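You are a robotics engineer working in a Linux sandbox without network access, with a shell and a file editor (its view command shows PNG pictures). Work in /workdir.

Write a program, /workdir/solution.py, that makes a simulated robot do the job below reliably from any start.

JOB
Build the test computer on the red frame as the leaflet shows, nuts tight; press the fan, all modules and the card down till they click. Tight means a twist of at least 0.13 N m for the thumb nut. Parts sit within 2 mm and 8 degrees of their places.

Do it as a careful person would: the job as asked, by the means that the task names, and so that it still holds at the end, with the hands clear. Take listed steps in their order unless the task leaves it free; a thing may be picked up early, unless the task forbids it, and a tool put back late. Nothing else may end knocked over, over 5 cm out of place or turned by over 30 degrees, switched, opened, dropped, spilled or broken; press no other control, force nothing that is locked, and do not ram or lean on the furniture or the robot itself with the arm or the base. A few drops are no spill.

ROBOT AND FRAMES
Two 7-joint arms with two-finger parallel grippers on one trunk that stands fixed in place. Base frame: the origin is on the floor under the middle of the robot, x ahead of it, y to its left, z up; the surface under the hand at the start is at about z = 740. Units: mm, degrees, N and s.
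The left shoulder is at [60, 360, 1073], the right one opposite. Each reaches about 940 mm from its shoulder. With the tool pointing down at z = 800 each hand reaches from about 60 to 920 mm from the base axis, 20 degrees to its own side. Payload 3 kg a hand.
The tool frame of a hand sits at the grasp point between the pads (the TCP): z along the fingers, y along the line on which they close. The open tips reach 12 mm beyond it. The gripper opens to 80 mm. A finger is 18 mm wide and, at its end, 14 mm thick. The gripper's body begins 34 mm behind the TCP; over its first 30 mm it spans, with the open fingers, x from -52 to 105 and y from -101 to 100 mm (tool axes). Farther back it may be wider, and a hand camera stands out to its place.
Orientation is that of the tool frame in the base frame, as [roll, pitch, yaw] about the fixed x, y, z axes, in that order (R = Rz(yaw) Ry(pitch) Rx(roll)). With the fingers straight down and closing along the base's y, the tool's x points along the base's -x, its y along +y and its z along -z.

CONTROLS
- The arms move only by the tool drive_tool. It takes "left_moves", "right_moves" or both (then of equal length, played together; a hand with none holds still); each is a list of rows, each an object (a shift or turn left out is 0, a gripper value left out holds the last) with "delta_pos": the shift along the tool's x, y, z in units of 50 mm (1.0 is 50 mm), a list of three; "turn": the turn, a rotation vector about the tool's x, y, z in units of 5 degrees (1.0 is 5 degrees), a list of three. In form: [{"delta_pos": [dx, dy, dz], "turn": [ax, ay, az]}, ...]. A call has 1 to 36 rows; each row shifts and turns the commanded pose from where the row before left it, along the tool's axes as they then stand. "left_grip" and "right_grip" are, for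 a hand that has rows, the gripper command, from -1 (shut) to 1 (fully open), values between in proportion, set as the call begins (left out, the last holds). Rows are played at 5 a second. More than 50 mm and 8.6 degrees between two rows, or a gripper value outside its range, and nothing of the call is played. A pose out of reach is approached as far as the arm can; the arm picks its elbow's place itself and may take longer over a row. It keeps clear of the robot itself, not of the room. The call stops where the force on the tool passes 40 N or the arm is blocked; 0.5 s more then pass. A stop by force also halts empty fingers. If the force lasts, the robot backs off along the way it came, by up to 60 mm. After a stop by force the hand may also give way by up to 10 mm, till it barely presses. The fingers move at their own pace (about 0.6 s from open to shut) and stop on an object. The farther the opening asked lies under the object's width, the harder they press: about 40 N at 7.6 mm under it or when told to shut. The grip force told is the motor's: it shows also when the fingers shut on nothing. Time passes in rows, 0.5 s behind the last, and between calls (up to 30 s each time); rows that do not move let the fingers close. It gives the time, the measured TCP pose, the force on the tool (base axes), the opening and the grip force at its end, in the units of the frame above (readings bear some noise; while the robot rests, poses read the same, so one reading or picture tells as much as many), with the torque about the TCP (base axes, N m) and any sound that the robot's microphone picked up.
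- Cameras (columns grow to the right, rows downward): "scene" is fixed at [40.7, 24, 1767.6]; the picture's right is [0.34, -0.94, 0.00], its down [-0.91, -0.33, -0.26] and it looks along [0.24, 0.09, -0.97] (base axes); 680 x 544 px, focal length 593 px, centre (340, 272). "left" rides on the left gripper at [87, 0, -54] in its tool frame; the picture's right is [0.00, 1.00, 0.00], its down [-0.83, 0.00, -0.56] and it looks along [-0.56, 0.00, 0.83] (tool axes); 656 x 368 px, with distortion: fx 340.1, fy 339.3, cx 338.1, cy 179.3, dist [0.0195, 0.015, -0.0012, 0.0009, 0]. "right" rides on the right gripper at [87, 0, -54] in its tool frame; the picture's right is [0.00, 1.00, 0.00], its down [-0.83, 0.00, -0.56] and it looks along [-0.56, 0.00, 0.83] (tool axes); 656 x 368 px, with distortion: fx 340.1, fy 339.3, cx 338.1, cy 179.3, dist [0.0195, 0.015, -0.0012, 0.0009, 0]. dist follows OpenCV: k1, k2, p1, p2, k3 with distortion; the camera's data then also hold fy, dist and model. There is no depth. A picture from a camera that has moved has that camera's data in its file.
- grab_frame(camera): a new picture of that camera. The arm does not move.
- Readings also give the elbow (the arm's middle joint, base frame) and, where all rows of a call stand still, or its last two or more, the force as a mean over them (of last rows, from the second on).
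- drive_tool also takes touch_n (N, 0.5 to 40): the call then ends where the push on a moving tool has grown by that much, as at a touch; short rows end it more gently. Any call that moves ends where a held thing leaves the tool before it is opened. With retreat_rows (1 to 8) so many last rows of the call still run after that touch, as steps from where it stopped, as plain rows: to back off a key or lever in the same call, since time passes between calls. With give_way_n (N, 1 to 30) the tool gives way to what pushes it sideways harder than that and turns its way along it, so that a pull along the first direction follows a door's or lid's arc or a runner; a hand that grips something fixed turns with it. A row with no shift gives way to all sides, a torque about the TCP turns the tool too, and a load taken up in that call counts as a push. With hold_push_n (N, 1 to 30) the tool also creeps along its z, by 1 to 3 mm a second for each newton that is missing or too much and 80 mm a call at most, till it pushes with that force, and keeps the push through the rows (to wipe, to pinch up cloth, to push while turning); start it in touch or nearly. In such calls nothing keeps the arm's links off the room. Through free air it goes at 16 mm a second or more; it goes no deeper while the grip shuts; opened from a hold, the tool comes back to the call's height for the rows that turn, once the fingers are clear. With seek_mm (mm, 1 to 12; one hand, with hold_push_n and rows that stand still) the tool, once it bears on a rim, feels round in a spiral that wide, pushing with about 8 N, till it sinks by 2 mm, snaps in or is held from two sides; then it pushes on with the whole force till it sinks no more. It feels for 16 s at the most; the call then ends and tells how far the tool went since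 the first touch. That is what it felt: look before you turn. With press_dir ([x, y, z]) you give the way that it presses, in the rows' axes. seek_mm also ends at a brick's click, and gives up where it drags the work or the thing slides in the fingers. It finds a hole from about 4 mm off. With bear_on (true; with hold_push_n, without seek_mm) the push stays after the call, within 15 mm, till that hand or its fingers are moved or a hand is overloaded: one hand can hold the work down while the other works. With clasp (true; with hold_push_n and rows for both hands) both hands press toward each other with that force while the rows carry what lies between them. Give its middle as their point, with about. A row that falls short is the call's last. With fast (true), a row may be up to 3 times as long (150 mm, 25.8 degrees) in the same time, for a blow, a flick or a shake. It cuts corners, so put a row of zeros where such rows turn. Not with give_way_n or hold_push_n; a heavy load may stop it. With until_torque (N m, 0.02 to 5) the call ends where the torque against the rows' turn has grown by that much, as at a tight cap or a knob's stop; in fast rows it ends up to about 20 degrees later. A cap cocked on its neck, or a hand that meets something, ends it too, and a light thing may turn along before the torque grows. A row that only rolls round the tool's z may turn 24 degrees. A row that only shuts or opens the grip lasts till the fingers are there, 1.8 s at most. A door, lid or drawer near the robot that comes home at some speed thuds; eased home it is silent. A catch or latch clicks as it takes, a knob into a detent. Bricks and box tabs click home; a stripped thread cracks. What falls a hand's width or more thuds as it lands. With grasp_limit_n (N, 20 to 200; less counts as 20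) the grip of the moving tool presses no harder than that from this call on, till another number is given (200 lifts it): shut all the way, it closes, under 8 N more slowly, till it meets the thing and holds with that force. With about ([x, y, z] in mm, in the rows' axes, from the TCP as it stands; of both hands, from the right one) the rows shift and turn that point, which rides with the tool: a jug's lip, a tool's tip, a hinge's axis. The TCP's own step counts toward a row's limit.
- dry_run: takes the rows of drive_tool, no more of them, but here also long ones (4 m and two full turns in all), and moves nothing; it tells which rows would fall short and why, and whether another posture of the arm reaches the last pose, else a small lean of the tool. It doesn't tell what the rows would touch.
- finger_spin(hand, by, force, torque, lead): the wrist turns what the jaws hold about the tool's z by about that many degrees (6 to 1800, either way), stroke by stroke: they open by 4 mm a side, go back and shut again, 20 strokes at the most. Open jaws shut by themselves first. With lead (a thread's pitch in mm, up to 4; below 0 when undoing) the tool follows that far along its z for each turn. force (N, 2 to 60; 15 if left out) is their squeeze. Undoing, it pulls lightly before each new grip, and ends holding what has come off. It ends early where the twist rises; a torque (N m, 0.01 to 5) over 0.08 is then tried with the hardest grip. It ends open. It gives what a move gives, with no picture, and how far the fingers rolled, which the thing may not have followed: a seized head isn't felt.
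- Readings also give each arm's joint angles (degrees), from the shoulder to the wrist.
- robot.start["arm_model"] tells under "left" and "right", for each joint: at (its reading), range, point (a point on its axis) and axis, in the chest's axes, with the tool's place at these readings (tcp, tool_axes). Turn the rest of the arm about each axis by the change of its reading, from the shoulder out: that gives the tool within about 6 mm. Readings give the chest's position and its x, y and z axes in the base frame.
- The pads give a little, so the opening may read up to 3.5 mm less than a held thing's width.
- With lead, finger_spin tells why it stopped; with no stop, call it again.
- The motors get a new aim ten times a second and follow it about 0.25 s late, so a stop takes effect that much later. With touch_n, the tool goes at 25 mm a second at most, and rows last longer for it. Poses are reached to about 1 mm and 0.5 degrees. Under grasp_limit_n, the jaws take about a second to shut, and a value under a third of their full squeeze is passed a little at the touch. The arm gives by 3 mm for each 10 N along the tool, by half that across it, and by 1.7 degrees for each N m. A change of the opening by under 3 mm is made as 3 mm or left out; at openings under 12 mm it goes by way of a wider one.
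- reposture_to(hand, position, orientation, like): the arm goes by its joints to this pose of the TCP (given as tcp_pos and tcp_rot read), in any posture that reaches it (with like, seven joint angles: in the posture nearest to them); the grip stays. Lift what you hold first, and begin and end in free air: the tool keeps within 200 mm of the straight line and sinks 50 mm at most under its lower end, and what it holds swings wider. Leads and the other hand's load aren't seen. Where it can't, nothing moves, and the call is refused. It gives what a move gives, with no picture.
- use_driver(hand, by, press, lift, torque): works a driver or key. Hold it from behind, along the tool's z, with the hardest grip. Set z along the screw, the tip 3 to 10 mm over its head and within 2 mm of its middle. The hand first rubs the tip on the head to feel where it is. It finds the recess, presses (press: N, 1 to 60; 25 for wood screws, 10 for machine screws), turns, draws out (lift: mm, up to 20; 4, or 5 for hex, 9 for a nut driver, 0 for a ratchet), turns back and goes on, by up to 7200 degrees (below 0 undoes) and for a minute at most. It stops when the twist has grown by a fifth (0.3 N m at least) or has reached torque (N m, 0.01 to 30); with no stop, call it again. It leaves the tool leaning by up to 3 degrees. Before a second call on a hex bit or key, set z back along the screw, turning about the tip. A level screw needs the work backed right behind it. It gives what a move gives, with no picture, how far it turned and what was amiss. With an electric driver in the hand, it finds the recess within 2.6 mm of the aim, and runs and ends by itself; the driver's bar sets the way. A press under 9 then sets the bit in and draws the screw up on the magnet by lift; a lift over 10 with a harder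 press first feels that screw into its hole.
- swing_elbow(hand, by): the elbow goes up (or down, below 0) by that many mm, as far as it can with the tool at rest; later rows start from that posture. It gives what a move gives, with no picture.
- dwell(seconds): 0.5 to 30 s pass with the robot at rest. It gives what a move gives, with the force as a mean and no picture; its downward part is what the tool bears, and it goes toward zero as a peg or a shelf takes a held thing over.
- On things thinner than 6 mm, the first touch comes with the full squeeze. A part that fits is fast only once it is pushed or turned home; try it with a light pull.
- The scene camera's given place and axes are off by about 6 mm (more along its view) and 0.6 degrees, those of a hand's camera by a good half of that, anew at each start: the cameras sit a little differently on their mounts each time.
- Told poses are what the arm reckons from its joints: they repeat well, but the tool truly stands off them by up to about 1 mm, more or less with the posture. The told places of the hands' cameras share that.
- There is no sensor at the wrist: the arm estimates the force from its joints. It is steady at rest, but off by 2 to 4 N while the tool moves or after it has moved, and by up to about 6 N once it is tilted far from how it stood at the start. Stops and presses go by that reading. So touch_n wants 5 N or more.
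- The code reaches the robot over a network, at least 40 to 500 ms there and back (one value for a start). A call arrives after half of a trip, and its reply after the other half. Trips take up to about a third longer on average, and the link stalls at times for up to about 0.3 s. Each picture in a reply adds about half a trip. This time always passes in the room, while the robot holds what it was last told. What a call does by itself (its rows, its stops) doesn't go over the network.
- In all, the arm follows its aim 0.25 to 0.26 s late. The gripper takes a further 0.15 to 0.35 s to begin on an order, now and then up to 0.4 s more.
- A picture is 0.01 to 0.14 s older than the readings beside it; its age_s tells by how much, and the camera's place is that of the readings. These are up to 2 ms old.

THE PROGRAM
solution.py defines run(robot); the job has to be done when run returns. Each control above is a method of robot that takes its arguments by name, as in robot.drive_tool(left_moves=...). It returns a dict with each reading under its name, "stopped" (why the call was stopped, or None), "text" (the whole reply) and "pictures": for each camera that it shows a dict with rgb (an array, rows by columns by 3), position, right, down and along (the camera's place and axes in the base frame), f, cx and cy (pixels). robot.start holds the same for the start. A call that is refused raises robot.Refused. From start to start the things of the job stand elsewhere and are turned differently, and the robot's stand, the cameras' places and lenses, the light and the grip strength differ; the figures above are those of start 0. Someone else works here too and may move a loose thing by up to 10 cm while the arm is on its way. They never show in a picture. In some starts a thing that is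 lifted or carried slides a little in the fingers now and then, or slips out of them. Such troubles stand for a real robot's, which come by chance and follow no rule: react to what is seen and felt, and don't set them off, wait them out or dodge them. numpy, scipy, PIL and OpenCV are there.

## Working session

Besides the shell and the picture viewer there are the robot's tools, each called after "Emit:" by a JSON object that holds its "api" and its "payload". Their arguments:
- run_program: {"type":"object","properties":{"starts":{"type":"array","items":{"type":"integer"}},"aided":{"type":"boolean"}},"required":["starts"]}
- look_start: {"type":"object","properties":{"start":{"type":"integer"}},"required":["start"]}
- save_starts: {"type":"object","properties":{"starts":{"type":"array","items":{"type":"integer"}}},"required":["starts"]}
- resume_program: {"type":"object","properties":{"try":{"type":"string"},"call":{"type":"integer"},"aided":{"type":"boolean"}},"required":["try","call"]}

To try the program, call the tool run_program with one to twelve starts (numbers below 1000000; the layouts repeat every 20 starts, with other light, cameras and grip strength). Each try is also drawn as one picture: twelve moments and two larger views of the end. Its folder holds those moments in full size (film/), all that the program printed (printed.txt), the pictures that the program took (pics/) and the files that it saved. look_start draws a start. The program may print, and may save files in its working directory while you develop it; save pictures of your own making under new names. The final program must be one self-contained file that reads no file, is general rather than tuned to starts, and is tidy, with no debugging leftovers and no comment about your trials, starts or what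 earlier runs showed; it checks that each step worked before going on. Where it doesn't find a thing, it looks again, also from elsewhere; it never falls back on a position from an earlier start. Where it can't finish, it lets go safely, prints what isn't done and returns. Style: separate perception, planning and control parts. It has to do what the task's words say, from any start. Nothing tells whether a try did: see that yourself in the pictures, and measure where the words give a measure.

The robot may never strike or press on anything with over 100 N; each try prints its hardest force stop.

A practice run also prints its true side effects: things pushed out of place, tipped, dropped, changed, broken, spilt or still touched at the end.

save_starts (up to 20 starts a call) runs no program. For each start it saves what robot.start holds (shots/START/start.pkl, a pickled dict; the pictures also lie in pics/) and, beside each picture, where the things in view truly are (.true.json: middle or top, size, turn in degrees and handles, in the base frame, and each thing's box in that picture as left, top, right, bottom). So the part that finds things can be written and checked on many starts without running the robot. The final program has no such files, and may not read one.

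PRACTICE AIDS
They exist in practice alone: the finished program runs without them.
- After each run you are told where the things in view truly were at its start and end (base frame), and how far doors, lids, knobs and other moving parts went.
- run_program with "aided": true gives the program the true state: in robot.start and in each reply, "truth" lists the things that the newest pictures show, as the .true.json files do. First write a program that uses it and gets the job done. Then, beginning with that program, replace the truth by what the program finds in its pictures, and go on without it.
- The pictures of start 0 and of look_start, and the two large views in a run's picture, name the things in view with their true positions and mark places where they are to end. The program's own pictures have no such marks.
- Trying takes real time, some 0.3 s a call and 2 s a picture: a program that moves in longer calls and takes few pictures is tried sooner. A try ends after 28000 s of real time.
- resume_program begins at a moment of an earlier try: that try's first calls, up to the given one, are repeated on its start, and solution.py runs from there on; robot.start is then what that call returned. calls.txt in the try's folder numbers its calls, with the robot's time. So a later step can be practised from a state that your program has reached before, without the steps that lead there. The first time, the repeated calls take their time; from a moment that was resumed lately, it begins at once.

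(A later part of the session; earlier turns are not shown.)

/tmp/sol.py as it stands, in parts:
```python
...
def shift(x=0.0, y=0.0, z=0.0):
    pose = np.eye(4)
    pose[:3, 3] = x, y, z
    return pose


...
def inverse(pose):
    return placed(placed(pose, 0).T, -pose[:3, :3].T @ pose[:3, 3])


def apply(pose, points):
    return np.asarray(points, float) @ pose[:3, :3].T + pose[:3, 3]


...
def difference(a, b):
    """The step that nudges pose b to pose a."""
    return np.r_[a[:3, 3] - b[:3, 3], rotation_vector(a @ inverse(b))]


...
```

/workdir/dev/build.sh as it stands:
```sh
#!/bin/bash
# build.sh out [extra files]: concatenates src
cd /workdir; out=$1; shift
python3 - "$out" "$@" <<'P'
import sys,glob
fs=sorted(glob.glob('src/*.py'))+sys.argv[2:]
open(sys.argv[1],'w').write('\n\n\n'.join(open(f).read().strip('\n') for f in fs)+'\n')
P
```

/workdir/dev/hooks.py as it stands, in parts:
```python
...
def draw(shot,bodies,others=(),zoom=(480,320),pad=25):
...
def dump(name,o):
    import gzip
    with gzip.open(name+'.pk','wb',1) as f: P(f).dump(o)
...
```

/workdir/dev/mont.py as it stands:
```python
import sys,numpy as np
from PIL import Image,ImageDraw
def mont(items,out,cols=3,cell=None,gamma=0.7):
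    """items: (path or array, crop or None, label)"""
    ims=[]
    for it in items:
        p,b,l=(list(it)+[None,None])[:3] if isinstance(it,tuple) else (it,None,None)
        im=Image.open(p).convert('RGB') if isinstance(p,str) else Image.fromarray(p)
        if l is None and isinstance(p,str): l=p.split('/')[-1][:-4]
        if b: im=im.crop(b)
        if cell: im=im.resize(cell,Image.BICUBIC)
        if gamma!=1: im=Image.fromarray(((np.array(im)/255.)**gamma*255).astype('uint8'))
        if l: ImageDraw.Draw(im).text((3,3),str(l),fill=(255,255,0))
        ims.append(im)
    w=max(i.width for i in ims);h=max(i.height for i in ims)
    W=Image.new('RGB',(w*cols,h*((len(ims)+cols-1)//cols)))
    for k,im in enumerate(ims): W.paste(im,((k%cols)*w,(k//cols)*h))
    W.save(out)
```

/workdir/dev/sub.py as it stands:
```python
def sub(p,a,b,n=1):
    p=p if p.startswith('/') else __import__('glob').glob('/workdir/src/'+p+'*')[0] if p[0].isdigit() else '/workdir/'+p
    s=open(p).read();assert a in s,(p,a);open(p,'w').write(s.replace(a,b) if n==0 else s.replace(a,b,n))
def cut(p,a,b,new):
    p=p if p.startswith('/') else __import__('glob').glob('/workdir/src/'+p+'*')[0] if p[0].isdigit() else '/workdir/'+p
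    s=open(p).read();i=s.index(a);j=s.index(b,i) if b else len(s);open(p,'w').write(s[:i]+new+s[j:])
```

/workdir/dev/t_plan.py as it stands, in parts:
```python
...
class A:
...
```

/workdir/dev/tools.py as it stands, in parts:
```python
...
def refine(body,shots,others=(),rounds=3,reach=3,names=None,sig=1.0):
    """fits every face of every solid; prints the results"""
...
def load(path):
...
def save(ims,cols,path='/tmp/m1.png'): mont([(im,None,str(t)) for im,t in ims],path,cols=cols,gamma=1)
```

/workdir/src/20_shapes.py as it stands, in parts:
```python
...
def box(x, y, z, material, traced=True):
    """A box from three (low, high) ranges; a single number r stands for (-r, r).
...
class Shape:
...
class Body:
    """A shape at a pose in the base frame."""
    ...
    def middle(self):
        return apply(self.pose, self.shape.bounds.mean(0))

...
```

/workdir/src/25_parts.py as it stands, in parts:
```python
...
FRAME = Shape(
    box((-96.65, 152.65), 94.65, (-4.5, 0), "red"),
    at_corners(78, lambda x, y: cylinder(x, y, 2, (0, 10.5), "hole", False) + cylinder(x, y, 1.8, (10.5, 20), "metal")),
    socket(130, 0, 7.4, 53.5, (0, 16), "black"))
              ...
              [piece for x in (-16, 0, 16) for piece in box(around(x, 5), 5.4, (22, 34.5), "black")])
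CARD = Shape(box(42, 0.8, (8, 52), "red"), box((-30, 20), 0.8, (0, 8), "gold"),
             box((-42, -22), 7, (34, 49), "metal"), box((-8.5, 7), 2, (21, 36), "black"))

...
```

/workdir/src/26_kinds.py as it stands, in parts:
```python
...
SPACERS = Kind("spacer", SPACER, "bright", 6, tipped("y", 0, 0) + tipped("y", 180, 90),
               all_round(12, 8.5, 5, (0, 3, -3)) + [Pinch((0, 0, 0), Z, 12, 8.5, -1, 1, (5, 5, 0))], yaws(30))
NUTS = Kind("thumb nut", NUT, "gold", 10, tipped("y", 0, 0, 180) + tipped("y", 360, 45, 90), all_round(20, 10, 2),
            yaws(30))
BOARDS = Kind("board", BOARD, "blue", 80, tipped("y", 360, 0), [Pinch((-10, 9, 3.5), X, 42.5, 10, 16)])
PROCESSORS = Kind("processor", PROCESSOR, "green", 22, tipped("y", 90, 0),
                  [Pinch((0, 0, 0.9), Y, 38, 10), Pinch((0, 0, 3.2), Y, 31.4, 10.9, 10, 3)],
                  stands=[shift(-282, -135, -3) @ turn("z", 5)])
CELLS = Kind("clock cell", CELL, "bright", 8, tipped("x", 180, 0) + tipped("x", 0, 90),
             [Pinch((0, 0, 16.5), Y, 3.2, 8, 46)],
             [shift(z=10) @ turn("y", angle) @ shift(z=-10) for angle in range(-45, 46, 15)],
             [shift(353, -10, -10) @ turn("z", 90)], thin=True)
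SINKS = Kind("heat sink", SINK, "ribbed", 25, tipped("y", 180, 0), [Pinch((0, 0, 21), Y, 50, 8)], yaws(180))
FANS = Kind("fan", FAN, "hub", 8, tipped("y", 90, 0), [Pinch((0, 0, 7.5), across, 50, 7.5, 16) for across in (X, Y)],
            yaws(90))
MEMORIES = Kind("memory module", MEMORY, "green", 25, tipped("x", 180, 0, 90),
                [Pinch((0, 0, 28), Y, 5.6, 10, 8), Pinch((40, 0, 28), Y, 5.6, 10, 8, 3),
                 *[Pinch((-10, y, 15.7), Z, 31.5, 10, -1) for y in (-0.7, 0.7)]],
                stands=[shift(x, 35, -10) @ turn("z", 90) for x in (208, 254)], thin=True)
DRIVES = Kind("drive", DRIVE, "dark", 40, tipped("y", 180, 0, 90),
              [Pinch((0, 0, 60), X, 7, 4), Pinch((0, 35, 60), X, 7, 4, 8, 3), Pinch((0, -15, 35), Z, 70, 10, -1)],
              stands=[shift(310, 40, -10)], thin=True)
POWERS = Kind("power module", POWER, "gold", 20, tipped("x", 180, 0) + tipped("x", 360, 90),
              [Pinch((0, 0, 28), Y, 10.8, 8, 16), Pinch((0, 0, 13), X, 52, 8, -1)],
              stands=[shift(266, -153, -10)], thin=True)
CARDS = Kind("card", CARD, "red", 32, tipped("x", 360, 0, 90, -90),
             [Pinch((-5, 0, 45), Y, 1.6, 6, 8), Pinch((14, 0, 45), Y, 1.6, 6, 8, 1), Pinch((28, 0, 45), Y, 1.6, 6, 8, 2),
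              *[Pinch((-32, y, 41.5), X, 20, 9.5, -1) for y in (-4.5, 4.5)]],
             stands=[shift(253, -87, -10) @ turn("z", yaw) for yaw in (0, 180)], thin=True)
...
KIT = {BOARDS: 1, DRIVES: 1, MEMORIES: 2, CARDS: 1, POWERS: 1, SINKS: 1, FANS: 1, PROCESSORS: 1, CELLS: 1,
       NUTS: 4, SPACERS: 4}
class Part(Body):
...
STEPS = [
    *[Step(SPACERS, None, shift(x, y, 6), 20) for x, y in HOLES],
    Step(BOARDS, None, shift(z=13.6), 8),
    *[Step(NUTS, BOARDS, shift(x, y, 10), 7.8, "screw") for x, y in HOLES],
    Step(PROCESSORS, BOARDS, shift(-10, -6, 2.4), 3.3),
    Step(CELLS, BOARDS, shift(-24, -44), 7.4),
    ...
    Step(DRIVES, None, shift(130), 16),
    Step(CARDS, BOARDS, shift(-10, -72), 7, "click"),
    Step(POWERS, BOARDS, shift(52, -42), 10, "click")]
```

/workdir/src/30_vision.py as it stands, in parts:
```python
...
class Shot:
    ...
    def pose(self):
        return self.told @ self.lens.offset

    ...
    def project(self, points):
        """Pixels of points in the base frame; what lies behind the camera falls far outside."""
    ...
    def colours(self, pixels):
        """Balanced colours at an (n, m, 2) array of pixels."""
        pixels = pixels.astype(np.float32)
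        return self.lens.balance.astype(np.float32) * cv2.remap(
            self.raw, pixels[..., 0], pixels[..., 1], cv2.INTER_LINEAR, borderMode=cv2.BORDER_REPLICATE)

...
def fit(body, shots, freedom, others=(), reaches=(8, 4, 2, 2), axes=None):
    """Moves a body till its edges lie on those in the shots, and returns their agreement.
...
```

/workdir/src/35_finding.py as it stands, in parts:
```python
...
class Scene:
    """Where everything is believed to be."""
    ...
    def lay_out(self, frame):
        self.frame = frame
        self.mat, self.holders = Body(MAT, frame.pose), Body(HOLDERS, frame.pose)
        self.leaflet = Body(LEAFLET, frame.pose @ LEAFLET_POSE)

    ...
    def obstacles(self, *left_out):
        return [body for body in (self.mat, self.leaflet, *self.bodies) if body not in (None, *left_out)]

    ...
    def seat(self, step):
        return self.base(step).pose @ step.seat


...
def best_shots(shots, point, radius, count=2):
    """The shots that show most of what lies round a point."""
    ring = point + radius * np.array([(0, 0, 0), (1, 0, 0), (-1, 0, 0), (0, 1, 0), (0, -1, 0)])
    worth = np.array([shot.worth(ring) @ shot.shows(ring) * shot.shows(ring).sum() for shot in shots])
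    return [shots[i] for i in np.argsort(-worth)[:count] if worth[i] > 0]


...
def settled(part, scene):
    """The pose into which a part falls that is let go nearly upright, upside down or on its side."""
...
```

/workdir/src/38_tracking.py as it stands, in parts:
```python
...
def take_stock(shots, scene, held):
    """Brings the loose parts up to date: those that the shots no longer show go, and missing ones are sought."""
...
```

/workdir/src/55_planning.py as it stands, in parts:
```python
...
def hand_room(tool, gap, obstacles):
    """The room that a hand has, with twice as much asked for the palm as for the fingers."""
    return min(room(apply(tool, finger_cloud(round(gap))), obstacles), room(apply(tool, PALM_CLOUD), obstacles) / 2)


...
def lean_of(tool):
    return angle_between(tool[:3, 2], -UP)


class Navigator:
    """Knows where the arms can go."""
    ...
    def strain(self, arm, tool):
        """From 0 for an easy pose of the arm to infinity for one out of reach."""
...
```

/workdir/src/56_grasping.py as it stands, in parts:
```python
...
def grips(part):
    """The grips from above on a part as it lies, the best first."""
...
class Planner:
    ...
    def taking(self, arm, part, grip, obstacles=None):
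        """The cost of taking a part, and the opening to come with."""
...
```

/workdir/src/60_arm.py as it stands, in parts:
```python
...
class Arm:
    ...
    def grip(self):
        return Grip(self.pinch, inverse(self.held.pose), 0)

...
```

```bash
cd /workdir && cat > dev/t_sv.py <<'E'
from tools import *
from t_plan import A
NAMES={'nylon spacer':SPACERS,'thumb nut':NUTS,'blue main board':BOARDS,'processor':PROCESSORS,'alloy heat sink':SINKS,'test drive':DRIVES,'clock cell':CELLS,'cooler fan':FANS,'green memory module':MEMORIES,'power module':POWERS,'network card':CARDS}
def rd(k): return '%s_start%d'%('029' if k<12 else '030',100+k)
def truths(k):
    T=[]
    for f in sorted(glob.glob(f'/workdir/shots/{k}/pics/*.true.json')):
        j=json.load(open(f))
        for t in (j if isinstance(j,list) else j.get('things',[])):
            if not any(u['name']==t['name'] and np.linalg.norm(np.array(u.get('centre',[0,0,0]))-t.get('centre',[0,0,0]))<3 for u in T): T.append(t)
    return T
def scene_of(k,fresh=False):
    f=f'/tmp/sv{k}.pkl';names={v.name:v for v in KIT}
    if fresh or not os.path.exists(f):
        S,sc,_=load(rd(k)+'/'+os.path.basename(glob.glob(f'/workdir/runs/{rd(k)}/stock*.pk')[0])[:-3]);take_stock(S,sc,[])
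        pickle.dump((sc.frame.pose,[(p.kind.name,p.pose,p.score) for p in sc.loose]),open(f,'wb'))
    F,P=pickle.load(open(f,'rb'));sc=Scene();sc.lay_out(Body(FRAME,F))
    for n,p,s in P: sc.loose.append(Part(names[n],p));sc.loose[-1].score=s
    return sc
def find(k):
    t0=time.time();sc=scene_of(k,True);T=truths(k);out=[]
    for kind,n in KIT.items():
        P=[p for p in sc.loose if p.kind is kind];tr=[t for t in T if NAMES.get(t['name']) is kind];r=[]
        for p in P:
            d=[np.linalg.norm(np.array(t['centre'])[:2]-p.middle[:2]) for t in tr];s='%d'%(p.score*100)
            if d:
                t=tr[np.argmin(d)];tilt=p.tilt;tt=t['tilt']
                if kind is SPACERS: tilt=min(tilt,180-tilt);tt=min(tt,180-tt)
                if min(d)>4: s+='!%d'%min(d)
                elif abs(tilt-tt)>6: s+='/t%d:%d'%(tilt,tt)
            else: s+='?(%d,%d t%d)'%(*p.middle[:2],p.tilt)
            r.append(s)
        out.append(kind.name[-4:]+' '+' '.join(r)+' MISS'*max(0,n-len(P)))
    return f'{k} {time.time()-t0:.0f}s '+'|'.join(out)
def plan(k):
    sc=scene_of(k);st=pickle.load(open(f'/workdir/runs/{rd(k)}/start.pkl','rb'));arms=[A(s,st) for s in ('right','left')];pl=Planner(Navigator(sc,arms));out=[];t0=time.time()
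    for step in STEPS:
        ps=[p for p in sc.loose if p.kind is step.kind];s='-'
        if ps:
            p=ps[0];s=''
            for _ in range(4):
                t1=time.time();P=pl.plan(p,step)
                if P.cost==np.inf: s+='FAIL';break
                s+='%s%d'%(P.arm.side[0].upper(),P.cost)+('^%d'%lean_of(p.pose@P.grip.pose) if lean_of(p.pose@P.grip.pose)>10 else '')+('(%ds)'%(time.time()-t1) if time.time()-t1>8 else '')
                if P.meeting is not None: s+='H x%d'%P.second.grip.pinch.pose[0,3]
                if P.rest is None: break
                t=Part(p.kind,P.rest);s+='>t%d>'%t.tilt;p.pose=settled(t,sc)
            sc.loose.remove(p)
        sc.built.append(Part(step.kind,sc.seat(step)));out.append(step.kind.name.split()[-1][:3]+':'+s if step.kind not in (SPACERS,NUTS) else s)
    return f'{k} {time.time()-t0:.0f}s '+' '.join(out)
if __name__=='__main__':
    from multiprocessing import Pool
    cv2.setNumThreads(1)
    for r in Pool(2).imap(globals()[sys.argv[1]],[int(a) for a in sys.argv[2:]] or range(20)): print(r,flush=True)
E
head -c 400 shots/0/pics/*scene*.true.json; echo; dev/py dev/t_sv.py find; grep -h calib runs/029*/log.txt runs/030*/log.txt | awk '{print $4,$5}' | sort | head -4
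```

```text
{"time_s": 0.0, "things": [{"name": "nylon spacer", "centre": [277.0, 190.0, 754.0], "size": [12.0, 12.0, 12.0], "yaw": -158.0, "tilt": 0, "foot_top_z": [748.0, 760.0], "box": [288, 259, 295, 267]}, {"name": "nylon spacer", "centre": [220.0, 426.0, 746.0], "size": [12.0, 12.0, 12.0], "yaw": -26.0, "tilt": 0, "foot_top_z": [740.0, 752.0], "box": [153, 245, 162, 253]}, {"name": "nylon spacer", "cent
0 29s oard 70|rive 64|dule 95 85|card 57?(366,-140 t88)|dule 53|sink 46!4|fan 87|ssor 47|cell 61?(414,-174 t0)| nut 82 75 72 69|acer 68 64 62 62
1 32s oard 77|rive 73|dule 91 88|card 62?(364,-194 t80)|dule 64?(423,-288 t0)|sink 63|fan 81|ssor 73|cell 48| nut 81 80 77 72|acer 72 71 69 69
2 31s oard 76|rive 77|dule 95 89|card 65?(273,-262 t71)|dule 72?(323,-188 t0)|sink 74|fan 86|ssor 79|cell 65| nut 89 87 76 75|acer 78 69 64 64
3 30s oard 75|rive 75|dule 91 86|card 61?(235,-159 t90)|dule 72?(272,-138 t0)|sink 40!5|fan 87|ssor 66|cell 60| nut 86 85 84 82|acer 74 71 69 68
4 28s oard 77|rive 79|dule 95 87|card 67?(373,-150 t75)|dule 64?(423,-88 t0)|sink 57/t3:10|fan 86|ssor 80|cell 65| nut 82 78 75 66|acer 76 74 73 60
5 29s oard 77|rive 71|dule 95 93|card 58?(659,-141 t87)|dule 69?(373,-138 t1)|sink 66|fan 86|ssor 56|cell 61| nut 86 80 79 76|acer 79 76 74 68
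6 20s oard 78|rive 63|dule 94 84|card 62?(468,-311 t88)|dule 58?(372,-237 t0)|sink 65|fan 84|ssor 70|cell 56| nut 75 71 69 43|acer 76 67 65 62
7 28s oard 67|rive 66|dule 89 79|card 55?(266,-24 t93)|dule 62?(272,-189 t1)|sink 69|fan 75|ssor 54|cell 55| nut 73 73 70 54|acer 67 66 66 33/t89:0
8 25s oard 79|rive 79|dule 95 88|card 61?(306,-172 t86)|dule 72?(322,-237 t0)|sink 74|fan 82|ssor 83|cell 53| nut 86 81 76 75|acer 77 72 69 68
9 24s oard 79|rive 68|dule 91 84|card 47?(534,-79 t83)|dule 70?(473,-137 t1)|sink 76|fan 81|ssor 79|cell 57| nut 84 83 79 77|acer 78 71 66 64
10 25s oard 71|rive 79|dule 94 90|card 70?(543,-348 t91)|dule 74?(322,-237 t0)|sink 73|fan 87|ssor 73|cell 48| nut 85 83 83 79|acer 79 70 69 69
11 25s oard 77|rive 74|dule 94 88|card 64?(551,-217 t88)|dule 72?(323,-88 t0)|sink 64|fan 87|ssor 62|cell 62| nut 85 84 81 69|acer 68 67 65 63
12 25s oard 71|rive 75|dule 95 86|card 63?(224,-259 t95)|dule 71?(273,-287 t0)|sink 66|fan 82|ssor 62|cell 45| nut 81 78 75 72|acer 70 69 62 59
13 19s oard 72|rive 63|dule 94 82|card 72?(389,-275 t2)|dule 58?(322,-287 t0)|sink 69|fan 76|ssor 73|cell 49| nut 73 69 68 63|acer 70 67 64 61
14 31s oard 78|rive 62|dule 85 84|card 61?(542,-248 t92)|dule 54?(322,-138 t0)|sink 59|fan 79|ssor 57|cell 51| nut 83 70 69 47/t45:90|acer 69 67 60 56
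15 20s oard 76|rive 67|dule 91 82|card 75?(340,-124 t1)|dule 71?(273,-137 t1)|sink 63|fan 80|ssor 70|cell 60| nut 81 79 77 67|acer 74 68 65 35!370
16 22s oard 71|rive 69|dule 87 78|card 68?(339,-125 t3)|dule 57?(274,-138 t3)|sink 64|fan 76|ssor 50|cell 61| nut 79 69 64 43|acer 63 61 54 54
17 24s oard 77|rive 82|dule 94 90|card 54?(203,-205 t80)|dule 72?(273,-187 t0)|sink 72|fan 88|ssor 61|cell 68| nut 82 82 77 74|acer 79 70 69 65
18 24s oard 72|rive 60|dule 94 86|card 63?(664,-231 t90)|dule 66?(423,-137 t1)|sink 67|fan 87|ssor 71|cell 66| nut 85 79 76 71|acer 74 68 64 47/t89:0
19 25s oard 77|rive 68|dule 94 86|card 63?(284,-415 t80)|dule 63?(321,-287 t0)|sink 58|fan 84|ssor 79|cell 50| nut 83 77 71 59|acer 74 70 70 60
0.68 0.64
0.68 0.86
0.69 0.86
0.69 0.87
```

```bash
cd /workdir && timeout 560 dev/py dev/t_sv.py plan
```

```text
0 63s L0 L15^29(18s)>t0>L0 L3 R33^37(25s)>t0>R0 boa:L0 L2 L0 L8^22 R2 pro:L8^21 cel:L3^30 sin:L6^21 fan:R1^13 mod:L1 mod:L3 dri:R0 car:L10^10H x14 mod:L0
1 13s R1 R1 L0 L0 boa:L1 R1 R3 R12^29>t14>R0 R0 pro:L1 cel:R5^22 sin:R0^10 fan:R0 mod:R3 mod:R3 dri:R0 car:R11H x14 mod:R0
2 15s L0 L5^14 R3 L0 boa:L4^22 R2 R0 R20>t90>R13^44>t14>L0 R0 pro:L3^10 cel:L4^30 sin:L1 fan:R0 mod:R1 mod:R3 dri:R0 car:FAIL mod:R0
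3 44s L0 L5^14 L1 L4 boa:L0 R2 R8^22 L2 L2 pro:L12^29(21s) cel:L3^30 sin:R26^24 fan:R1 mod:L3 mod:L3 dri:R0 car:R11H x14 mod:R1
4 12s L0 L0 L0 L0 boa:L1 L1 L2 L0 L11^29>t14>L0 pro:L1 cel:R4^29 sin:L1 fan:R1^10 mod:L3 mod:L4 dri:R0 car:R11^16H x28 mod:L0
5 17s L0 L0 L2 R0 boa:L0 L0 R1 L1 R21>t90>R13^44>t14>R0 pro:L1 cel:L5^29 sin:L0 fan:R1 mod:L2 mod:R3 dri:R0 car:FAIL mod:L0
6 15s L0 R0 R0 L2 boa:L0 L0 R23>t90>L12^29>t14>R0 R0 R1 pro:L1 cel:R7^22 sin:R0 fan:R2^14 mod:R3 mod:R4 dri:R0 car:R10^11H x14 mod:R0
7 68s R2 R0 R2 L22>t90>L18^44>t18>R0 boa:L0 R8^22 R2 FAIL R19>t90>R13^29>t14>R0 pro:L12^29(36s) cel:L5^30 sin:L4^14 fan:R2 mod:R1 mod:R3 dri:R0 car:L10H x14 mod:R3^15
8 20s L0 L0 R6 L5^14 boa:L0 L0 R6^22 R13^29>t14>R0 R11^30>t14>R0 pro:L3^10 cel:L6^30 sin:L0 fan:R1 mod:R3 mod:R3 dri:R0 car:R11H x14 mod:R2
9 22s L1 L3 L5 R25>t90>R18^44>t18>L0 boa:L1 L0 R5^37 L1 L0 pro:L1 cel:R3^29 sin:L0 fan:R1^14 mod:L4 mod:R4 dri:R0 car:R10H x14 mod:L0
10 16s L1 R0 R3 R0 boa:L0 L1 R2 R0 L3^14 pro:L3 cel:L6^29 sin:L0 fan:R1^10 mod:R3 mod:R3 dri:R0 car:R10H x14 mod:R2
11 15s L0 L0 L0 L0 boa:L0 L0 L0 L0 R20^14>t90>R15^44>t14>R0 pro:L2 cel:L4^30 sin:L0 fan:R1^10 mod:L1 mod:L3 dri:R0 car:R10H x14 mod:L0
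12 22s R0 R0 R1 L7^14 boa:L0 R1 R1 R0 R0 pro:L6^14 cel:FAIL sin:L1 fan:R2 mod:R1 mod:R2 dri:R0 car:L29^26H x14 mod:L17^15
13 15s L0 R0 R0 R0 boa:L0 L0 L4^14 R0 R0 pro:L2 cel:R8^22 sin:L1 fan:R0 mod:R2 mod:R2 dri:R0 car:R0 mod:R3^15
14 18s L2 L0 L0 R0 boa:L0 R7^14 L0 R13^30>t14>L0 L5^45 pro:L3 cel:L5^29 sin:L1^10 fan:R0 mod:L1 mod:L2 dri:R0 car:R10H x14 mod:L0
15 52s L0 R0 L13^29(31s)>t0>L0 FAIL boa:L3^19 R6 L0 R10^22 R5 pro:L9^25 cel:L5^22 sin:R19^22 fan:R2 mod:L4 mod:L2 dri:R0 car:L0 mod:R1
16 65s L0 L14^29(15s)>t0>L1 L0 L1 boa:L0 L3^14 L22^22>t90>R14^29>t14>L0 L30>t90>R12^29>t14>L1 L1 pro:L12^29(29s) cel:L5^30 sin:L9^31 fan:R1 mod:L1 mod:L3 dri:R0 car:L0 mod:R1
17 53s L11 R0 L2 L1 boa:L0 L1 R0 R0 R0 pro:L17^39(30s)>t7>L5 cel:L5^30 sin:L6^20 fan:R11^23>t0>L0 mod:R1 mod:R2 dri:R0 car:FAIL mod:R3^15
18 18s L0 L1 L0 L19>t89>L18^44>t18>L0 boa:L0 L0 L0 L0 R0 pro:L1 cel:R4^29 sin:L0 fan:R1 mod:R3 mod:R4 dri:R0 car:R11H x14 mod:L0
19 14s R0 R0 L4 R7^14 boa:L0 L0 R0 R0 R0 pro:L2 cel:R8^22 sin:L1 fan:R1^13 mod:R1 mod:R2 dri:R0 car:R13^16H x14 mod:R4^15
```

```bash
cd /workdir && cat > /tmp/v.py <<'E'
from t_sv import *
L=[]
for k,kind in [(2,CARDS),(5,CARDS),(17,CARDS),(12,CARDS),(7,NUTS),(19,CARDS)]:
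    S,_,_=load(rd(k)+'/'+os.path.basename(glob.glob(f'/workdir/runs/{rd(k)}/stock*.pk')[0])[:-3]);sc=scene_of(k)
    ps=[p for p in sc.loose if p.kind is kind];p=ps[2 if kind is NUTS else 0]
    s=best_shots(S,p.middle,40)[0]
    print(k,p.middle,p.tilt,apply(inverse(sc.mat.pose),p.middle),p.pose[:3,:3].T.round(2).tolist())
    L.append((draw(s,[p],sc.bodies,zoom=(420,330),pad=45),f'{k}'))
save(L,3)
E
cp /tmp/v.py dev/v.py; dev/py dev/v.py
```

```text
2 [ 273.64 -262.94  750.47] 71.78567926958402 [ 341.6  -202.17   -7.26] [[0.18, 0.98, 0.01], [-0.31, 0.05, 0.95], [0.93, -0.17, 0.31]]
5 [ 659.68 -141.24  748.13] 87.99237840052781 [268.98 133.42  -9.43] [[-0.39, -0.92, 0.03], [0.04, 0.01, 1.0], [-0.92, 0.39, 0.04]]
17 [ 203.03 -205.97  745.2 ] 80.65509129006574 [ 284.66 -222.69  -11.94] [[0.54, 0.84, 0.03], [-0.15, 0.06, 0.99], [0.83, -0.53, 0.16]]
12 [ 224.63 -259.43  749.32] 95.20977644425822 [ 237.71 -201.26   -9.2 ] [[-0.41, -0.9, -0.16], [-0.15, -0.11, 0.98], [-0.9, 0.42, -0.09]]
7 [ 560.43 -312.55  746.81] 180.0 [390.03 134.87 -10.48] [[-1.0, 0.05, -0.0], [0.05, 1.0, 0.0], [0.0, -0.0, -1.0]]
19 [ 284.88 -415.45  747.08] 80.79568977983378 [ 393.94 -190.4   -10.19] [[-0.73, 0.68, 0.01], [-0.1, -0.12, 0.99], [0.68, 0.72, 0.16]]
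```

View /tmp/m1.png

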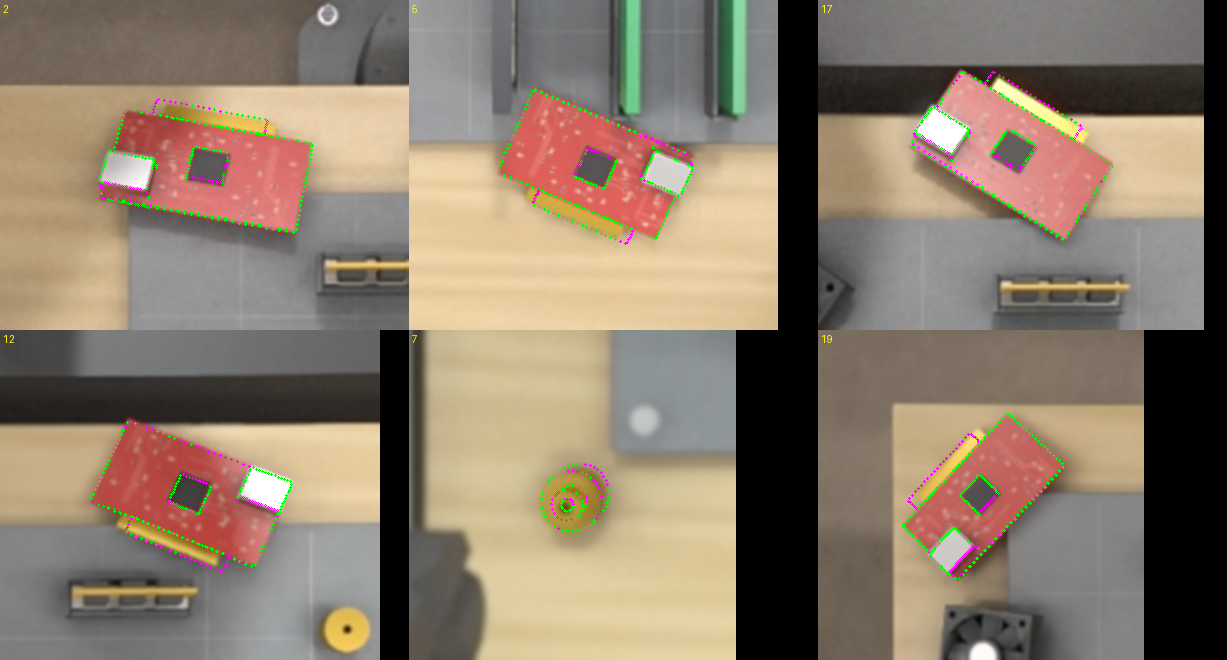

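```bash
cd /workdir; cat > dev/v.py <<'E'
from t_sv import *
L=[]
for k in (1,2,4,5,8,10,11,14,18):
    S,_,_=load(rd(k)+'/'+os.path.basename(glob.glob(f'/workdir/runs/{rd(k)}/stock*.pk')[0])[:-3]);sc=scene_of(k)
    p=[p for p in sc.loose if p.kind is CARDS][0]
    s=best_shots(S,p.middle,40)[0];fit(p,[s],np.array([3,3,1,2,2,3]),sc.bodies)
    x,z=np.meshgrid(np.arange(-50,50,.25),np.arange(58,-8,-.25));P=apply(p.pose,np.stack([x,0*x+0.8*np.sign(p.pose[2,1]),z],-1))
    im=(np.clip(s.colours(s.project(P)),0,1)**.8*255).astype('uint8').copy()
    for v in (-42,-30,-25,20,25,42): cv2.line(im,((v+50)*4,236),((v+50)*4,264),(255,0,255))
    for v in (0,8,52): cv2.line(im,(0,(58-v)*4),(25,(58-v)*4),(255,0,255))
    L.append((im,f'{k}'))
save(L,3)
E
dev/py dev/v.py
```

```text
(no output)
```

View /tmp/m1.png

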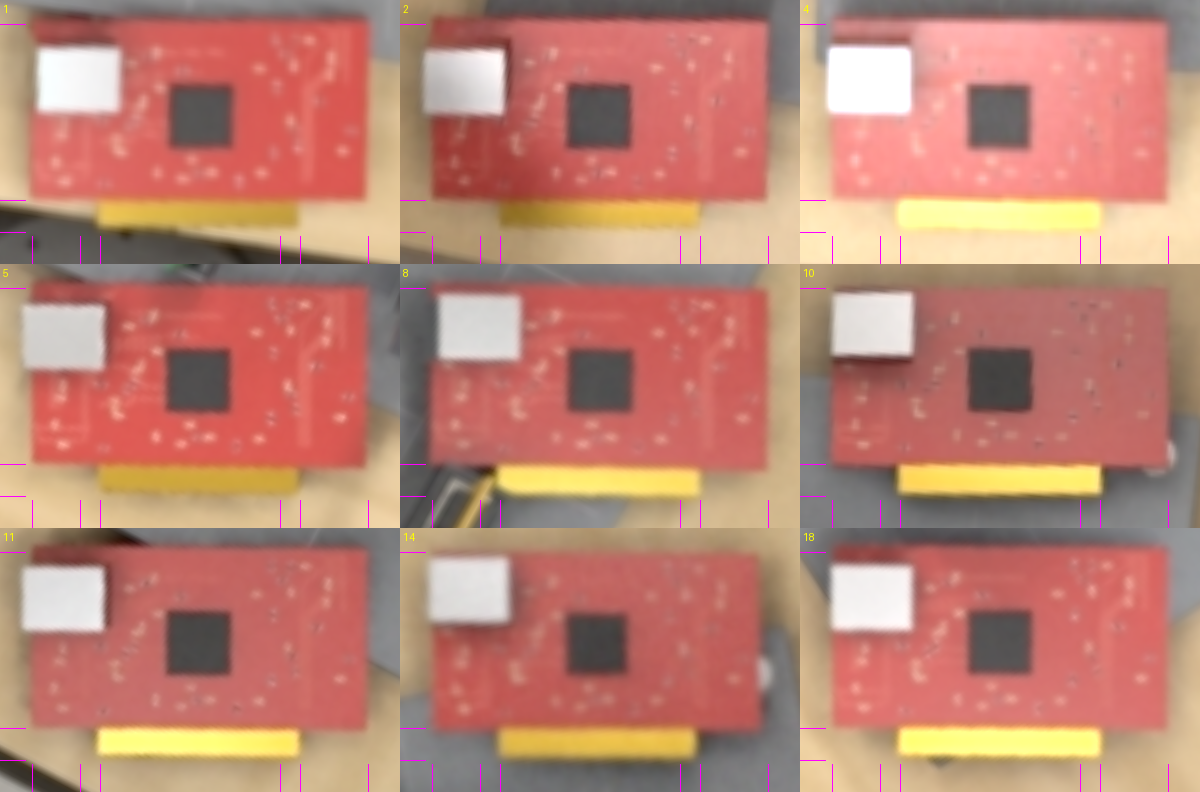

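```bash
cd /workdir && cat > /tmp/e.py <<'E'
from sub import *
sub('25','''CARD = Shape(box(42, 0.8, (8, 52), "red"), box((-30, 20), 0.8, (0, 8), "gold"),
             box((-42, -22), 7, (34, 49), "metal"), box((-8.5, 7), 2, (21, 36), "black"))''','''CARD = Shape(box(42, 0.8, (7, 52), "red"), box(25, 0.8, (0, 7), "gold"),
             box((-42, -22), 7, (32, 48), "metal"), box(7.8, 2, (20, 35.6), "black"))''')
sub('26','shift(-10, -72), 7','shift(-15, -72), 7')
E
cp /tmp/e.py dev/e.py; dev/py dev/e.py; cat > dev/v.py <<'E'
from t_sv import *
L=[]
for k in (13,15,16):
    S,_,_=load(rd(k)+'/'+os.path.basename(glob.glob(f'/workdir/runs/{rd(k)}/stock*.pk')[0])[:-3]);sc=scene_of(k)
    p=[p for p in sc.loose if p.kind is CARDS][0]
    N=best_shots(S,p.middle,40,3);fit(p,N,np.array([3,3,1,2,2,3]),sc.bodies)
    print(k,difference(p.pose,sc.holders.pose),len(N));refine(p,N,sc.bodies)
    for s in N[:3]: L.append((draw(s,[p],sc.bodies,zoom=(400,250),pad=10),f'{k}'))
save(L,3)
for k in range(20):
    for t in truths(k):
        if 'card' in t['name']: print(k,t)
E
dev/py dev/v.py; grep -h -o '"name": "network card[^}]*' -r runs/0[23]* start0 --include=*.json | sort -u | head
```

```text
13 [ -86.9  -254.18   -8.07   -1.47    1.11    0.24] 3
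  0 red (-41.8?,41.8)  (-1.4,1.0)  (7.0?,51.1?)
  1 gold (-25.0?,25.0?)  (-0.8?,0.8?)  (0.0?,7.0?)
  2 metal (-41.7,-22.3)  (-7.1,7.0)  (31.7?,48.2?)
  3 black (-7.8?,7.7?)  (-1.3?,2.1?)  (19.8?,35.9?)
15 [ -86.06 -253.96   -8.9    -0.93    0.57    0.32] 3
  0 red (-41.9?,41.7)  (-1.2,1.0)  (7.0?,51.5?)
  1 gold (-25.0?,25.0?)  (-0.8?,0.8?)  (0.0?,7.0?)
  2 metal (-41.9,-22.4)  (-6.9,6.9)  (32.1?,48.2?)
  3 black (-7.9?,7.9?)  (-1.4?,2.2?)  (19.8?,35.8?)
16 [ -87.57 -254.36   -8.36   -1.55    2.02    0.01] 3
  0 red (-41.6?,41.9?)  (-1.4,1.0)  (7.0?,50.9?)
  1 gold (-25.0?,25.0?)  (-0.8?,0.8?)  (0.0?,7.0?)
  2 metal (-41.9,-22.4)  (-7.0,7.0)  (31.7?,48.2?)
  3 black (-7.6?,8.1?)  (-2.0?,2.0?)  (19.7?,35.8?)
```

View /tmp/m1.png

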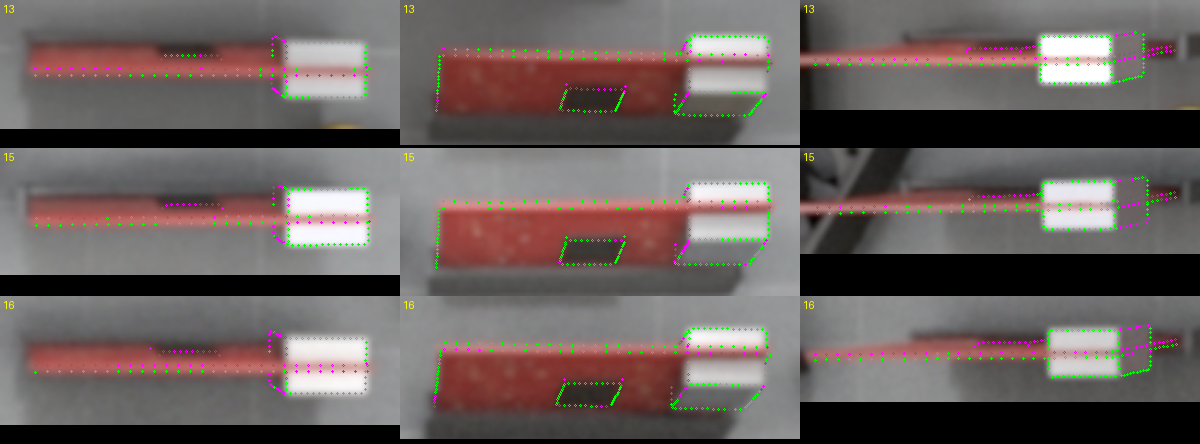

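```bash
cd /workdir && sed -i 's/Pinch((-32, y, 41.5), X, 20/Pinch((-32, y, 40), X, 20/' src/26_kinds.py && dev/py dev/t_sv.py find > /tmp/find.txt; cut -d'|' -f1,4 /tmp/find.txt | tr '\n' ' '; cat > dev/v.py <<'E'
from t_sv import *
def setup(k,upto):
    sc=scene_of(k);st=pickle.load(open(f'/workdir/runs/{rd(k)}/start.pkl','rb'));arms=[A(s,st) for s in ('right','left')];pl=Planner(Navigator(sc,arms))
    for step in STEPS[:upto]:
        ps=[p for p in sc.loose if p.kind is step.kind]
        if ps: sc.loose.remove(ps[0])
        sc.built.append(Part(step.kind,sc.seat(step)))
    return sc,arms,pl
def who(tool,gap,obs,names):
    return min((round(float(hand_room(tool,gap,[o])),1),names(o)) for o in obs)
if __name__=='__main__':
  for k,i in [(2,16),(5,16),(17,16),(12,16),(12,10),(7,7)]:
    sc,arms,pl=setup(k,i);step=STEPS[i];p=[p for p in sc.loose if p.kind is step.kind][0];print('==',k,step.kind.name,p.middle,p.tilt)
    nm=lambda o:next((n for n in ('mat','leaflet','frame','holders') if getattr(sc,n) is o),None) or o.kind.name
    G=grips(p);print(len(G))
    for g in G[:7]:
        t=p.pose@g.pose;print('  c%.1f'%g.cost,g.pinch.pose[:3,3],'lean %d'%lean_of(t),who(t,g.pinch.width,sc.obstacles(p),nm),'self %.1f'%hand_room(t,g.openings[1],[p]),['%.1f %.1f'%(pl.strain(a,t),pl.taking(a,p,g)[0]) for a in arms])
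    ok=[(round(pl.taking(a,p,g)[0],1),a.side[0],int(lean_of(p.pose@g.pose))) for g in G for a in arms];print(sorted(ok)[:5])
E
dev/py dev/v.py
```

```text
0 25s oard 70|card 75?(366,-139 t91) 1 29s oard 77|card 74?(364,-194 t80) 2 28s oard 76|card 76?(274,-263 t70) 3 27s oard 75|card 74?(234,-159 t93) 4 26s oard 77|card 76?(374,-151 t75) 5 27s oard 77|card 72?(659,-140 t87) 6 21s oard 78|card 76?(469,-311 t90) 7 29s oard 67|card 77?(266,-24 t91) 8 27s oard 79|card 77?(306,-172 t85) 9 27s oard 79|card 77?(534,-79 t122) 10 28s oard 71|card 78?(543,-349 t94) 11 27s oard 77|card 79?(552,-217 t87) 12 27s oard 71|card 78?(224,-259 t97) 13 19s oard 72|card 74?(389,-275 t1) 14 31s oard 78|card 71?(542,-249 t94) 15 21s oard 76|card 74?(340,-124 t1) 16 24s oard 71|card 69?(339,-125 t3) 17 26s oard 77|card 73?(203,-206 t79) 18 26s oard 72|card 78?(664,-230 t92) 19 26s oard 77|card 79?(285,-415 t79) == 2 card [ 274.1  -263.48  749.76] 70.90663679082856
156
  c0.0 [-32.   -4.5  40. ] lean 3 (-0.9, 'mat') self -1.4 ['0.5 inf', '9.6 inf']
  c0.0 [-32.    4.5  40. ] lean 3 (7.2, 'power module') self -0.7 ['1.1 inf', '9.8 inf']
  c0.0 [-32.   -4.5  40. ] lean 3 (-0.9, 'mat') self -1.4 ['0.5 inf', '9.6 inf']
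  c0.0 [-32.    4.5  40. ] lean 3 (7.2, 'power module') self -0.7 ['1.1 inf', '9.8 inf']
  c0.0 [-32.   -4.5  40. ] lean 4 (-0.3, 'mat') self -0.8 ['inf inf', 'inf inf']
  c0.0 [-32.   -4.5  40. ] lean 4 (-0.3, 'mat') self -0.8 ['inf inf', 'inf inf']
  c0.0 [-32.    4.5  40. ] lean 4 (8.0, 'board') self -0.6 ['inf inf', 'inf inf']
[(np.float64(5.3), 'r', 40), (inf, 'l', 3), (inf, 'l', 3), (inf, 'l', 3), (inf, 'l', 3)]
== 5 card [ 659.21 -140.77  747.77] 87.54965186191352
180
  c0.0 [-32.   -4.5  40. ] lean 2 (-3.8, 'leaflet') self -1.0 ['0.3 inf', '1.2 inf']
  c0.0 [-32.    4.5  40. ] lean 2 (-1.3, 'leaflet') self -0.0 ['0.3 inf', '1.2 inf']
  c0.0 [-32.   -4.5  40. ] lean 2 (-18.7, 'leaflet') self -1.0 ['0.3 inf', '1.2 inf']
  c0.0 [-32.    4.5  40. ] lean 2 (-16.2, 'leaflet') self -0.0 ['0.3 inf', '1.2 inf']
  c0.0 [-32.   -4.5  40. ] lean 5 (-12.0, 'leaflet') self -1.9 ['0.2 inf', '1.1 inf']
  c0.0 [-32.   -4.5  40. ] lean 5 (-3.8, 'mat') self -1.9 ['0.2 inf', '1.1 inf']
  c0.0 [-32.    4.5  40. ] lean 5 (-9.5, 'leaflet') self 0.0 ['0.3 inf', '1.1 inf']
[(np.float64(1.3), 'r', 5), (np.float64(1.6), 'r', 12), (np.float64(2.0), 'r', 12), (np.float64(2.5), 'r', 20), (np.float64(2.5), 'r', 20)]
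== 17 card [ 203.53 -206.6   745.13] 79.67457458483156
176
  c0.0 [-32.   -4.5  40. ] lean 3 (-0.5, 'mat') self -1.9 ['inf inf', 'inf inf']
  c0.0 [-32.    4.5  40. ] lean 3 (7.4, 'power module') self 0.0 ['inf inf', 'inf inf']
  c0.0 [-32.   -4.5  40. ] lean 3 (-0.5, 'mat') self -1.9 ['inf inf', 'inf inf']
  c0.0 [-32.    4.5  40. ] lean 3 (7.4, 'power module') self 0.0 ['inf inf', 'inf inf']
  c0.0 [-32.   -4.5  40. ] lean 4 (-0.8, 'mat') self -0.8 ['inf inf', 'inf inf']
  c0.0 [-32.   -4.5  40. ] lean 4 (-0.8, 'mat') self -0.8 ['inf inf', 'inf inf']
  c0.0 [-32.    4.5  40. ] lean 4 (5.0, 'power module') self -0.6 ['inf inf', 'inf inf']
[(inf, 'l', 3), (inf, 'l', 3), (inf, 'l', 3), (inf, 'l', 3), (inf, 'l', 3)]
== 12 card [ 224.29 -259.06  749.44] 97.20751428319716
176
  c0.2 [-32.   -4.5  40. ] lean 9 (-1.1, 'mat') self -1.3 ['inf inf', 'inf inf']
  c0.2 [-32.   -4.5  40. ] lean 9 (-1.1, 'mat') self -1.3 ['inf inf', 'inf inf']
  c0.2 [-32.    4.5  40. ] lean 9 (7.7, 'mat') self -1.2 ['inf inf', 'inf inf']
  c0.2 [-32.    4.5  40. ] lean 9 (7.7, 'mat') self -1.2 ['inf inf', 'inf inf']
  c0.3 [-32.   -4.5  40. ] lean 11 (0.1, 'mat') self -1.0 ['inf inf', 'inf inf']
  c0.3 [-32.    4.5  40. ] lean 11 (8.0, 'board') self 0.0 ['inf inf', 'inf inf']
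  c0.3 [-32.   -4.5  40. ] lean 11 (0.1, 'mat') self -1.0 ['inf inf', 'inf inf']
[(inf, 'l', 9), (inf, 'l', 9), (inf, 'l', 9), (inf, 'l', 9), (inf, 'l', 9)]
== 12 clock cell [ 415.72 -374.17  758.31] 0.22628128595812683
88
  c0.0 [ 0.   0.  16.5] lean 0 (-0.6, 'drive') self 4.9 ['0.0 inf', 'inf inf']
  c0.0 [ 0.   0.  16.5] lean 0 (-0.6, 'drive') self 4.9 ['0.0 inf', 'inf inf']
  c0.1 [ 0.   0.  16.5] lean 7 (-0.6, 'drive') self 4.9 ['0.0 inf', 'inf inf']
  c0.1 [ 0.   0.  16.5] lean 7 (-0.6, 'drive') self 4.9 ['0.0 inf', 'inf inf']
  c0.1 [ 0.   0.  16.5] lean 7 (-0.6, 'drive') self 4.9 ['0.0 inf', 'inf inf']
  c0.1 [ 0.   0.  16.5] lean 7 (-0.6, 'drive') self 4.9 ['0.0 inf', 'inf inf']
  c0.4 [ 0.   0.  16.5] lean 14 (-0.7, 'drive') self 4.9 ['0.0 inf', 'inf inf']
[(inf, 'l', 0), (inf, 'l', 0), (inf, 'l', 0), (inf, 'l', 0), (inf, 'l', 7)]
== 7 thumb nut [ 560.43 -312.55  746.81] 180.0
1128
  c0.0 [0. 0. 0.] lean 0 (1.3, 'leaflet') self 3.0 ['0.0 1.3', 'inf inf']
  c0.0 [0. 0. 0.] lean 0 (-10.8, 'leaflet') self 3.0 ['0.0 inf', 'inf inf']
  c0.0 [0. 0. 0.] lean 0 (-7.7, 'leaflet') self 3.0 ['0.0 inf', 'inf inf']
  c0.0 [0. 0. 0.] lean 0 (-7.7, 'leaflet') self 3.0 ['0.0 inf', 'inf inf']
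  c0.0 [-0.  0.  0.] lean 0 (-15.7, 'leaflet') self 3.0 ['0.0 inf', 'inf inf']
  c0.0 [-0.  0.  0.] lean 0 (-3.0, 'mat') self 3.0 ['0.0 inf', 'inf inf']
  c0.0 [0. 0. 0.] lean 0 (-17.8, 'leaflet') self 3.0 ['0.0 inf', 'inf inf']
[(np.float64(0.6), 'r', 7), (np.float64(1.0), 'r', 7), (np.float64(1.2), 'r', 0), (np.float64(1.3), 'r', 0), (np.float64(1.3), 'r', 7)]
```

```bash
cd /workdir && for r in runs/02[1-8]*; do grep -H -B3 -A3 -E "left the tool|thud" $r/log.txt | cut -c1-190 | sed 's/runs\///;s/\/log.txt//'; done | head -70
```

```text
027_start44- 192  313   reloc nut 0.88 [ 0.8 -0.2 -0.   0.   0.   0. ] t0 TRUE[-0.  -0.1 -0.5] t0 y67.0
027_start44- 194  317   reloc nut 0.76 [-0.   0.1  0.   0.   0.   0. ] t0 TRUE[-0.  -0.2 -0.5] t0 y67.0
027_start44- 196  320   closed gap 17.6 [ 0.1 -0.   1.1] F [ 0.8 -0.1 -0.8]
027_start44: 197  322   ! drive_tool ['stopped in row 6 (left hand): the held thing left the tool; the commanded pose is now the measured one']
027_start44- 197  322   TROUBLE Trouble the left hand was stopped on its way
027_start44- 198  322   held 0.01 [ 0. -0.  0. -0. -0.  0.] [ 0.1 -0.  11.1]
027_start44- 198  322   TROUBLE in recovery the thumb nut is no longer in the hand
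--
027_start44- 259  427   reloc nut 0.59 [-0.5  0.7  0.   0.   0.  -1.2] t89 TRUE[ 0.9 -1.1 -1. ] t90 y0.0
027_start44- 261  431   reloc nut 0.55 [ 0.1 -0.  -0.  -0.  -0.   0.1] t89 TRUE[ 0.8 -1.  -1. ] t90 y0.0
027_start44- 263  434   closed gap 17.6 [-0.1 -0.1  0.2] F [-1.1  0.4 -0.1]
027_start44: 265  437   ! drive_tool ['stopped in row 4 (right hand): the held thing left the tool; the commanded pose is now the measured one']
027_start44- 265  437   TROUBLE Trouble the right hand was stopped on its way
027_start44- 266  437   held 0.00 [-0. -0. -0. -0.  0. -0.] [ 0.2 -0.  10.1]
027_start44- 266  437   TROUBLE in recovery the thumb nut is no longer in the hand
--
027_start44- 384  639   held 0.24 [-0.2  0.  -0.1 -0.   0.2  0. ] [-8.5  0.  24.9]
027_start44- 384  639   TROUBLE Lost the clock cell is no longer in the hand
027_start44- 391  652   stock - [] +  n 17
027_start44: 394  661   ! drive_tool ['heard: thud']
027_start44- 397  664   stock - [] + cell(553,-265 t0 s50) n 18
027_start44- 397  664   take cell [ 554.  -265.3  749.3] t0 right cost 1.5 lean 0 open 16  
027_start44- 400  670   reloc cell 0.47 [-2.4 -1.7 -0.3 -1.8  0.   8.7] t2 TRUE[49.4 90.7  9. ] t4 y-179.0
027_start49- 339  662   held 0.18 [-0. -0. -0. -0.  0. -0.] [-10.7  -0.   26.1]
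027_start49- 339  662   TROUBLE Lost the clock cell is no longer in the hand
027_start49- 346  676   stock - [] + cell(587,94 t0 s51) n 17
027_start49: 349  691   ! drive_tool ['heard: thud']
027_start49- 352  694   stock - [] + fan(428,-250 t8 s58) n 18
027_start49- 352  694   take cell [587.3  94.2 791.3] t0 left cost 1.7 lean 0 open 16  
027_start49- 356  706   reloc cell 0.45 [ 0.1 -0.4 -0.3 -0.   0.1 -2.5] t0 TRUE[  63.6 -318.8  -33. ] t5 y-180.0
--
027_start49- 454  896   push 38 4 left 1.8 from (1.0 0.7|-1.4 -1.0 -0.26) to (1.5 0.6|-1.4 -1.0 -0.26) F [-2.9  0.4  7.1] gap 4.9
027_start49- 455  898   ! drive_tool ['stopped in row 4 (left hand): the force on the tool passed its limit at 44 N (the readings are from after the stop); the commanded']
027_start49- 455  898   push 38 7 left 1.2 from (1.5 0.6|-1.4 -1.0 -0.26) to (2.8 0.3|-1.5 -0.9 -0.16) F [-3.8 -0.4  5.8] gap 5.0
027_start49: 457  902   ! drive_tool ['heard: thud']
027_start49: 458  906   ! reposture_to ['heard: thud', 'stopped (left hand): the held thing left the tool; the commanded pose is now the measured one']
027_start49- 458  906   TROUBLE Trouble the left arm was stopped in its swing
027_start49- 459  906   held 0.01 [-0.1 -0.  -0.  -0.   0.2 -0. ] [-0.4 -0.1 39.3]
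027_start49- 459  906   TROUBLE in recovery the memory module is no longer in the hand
```

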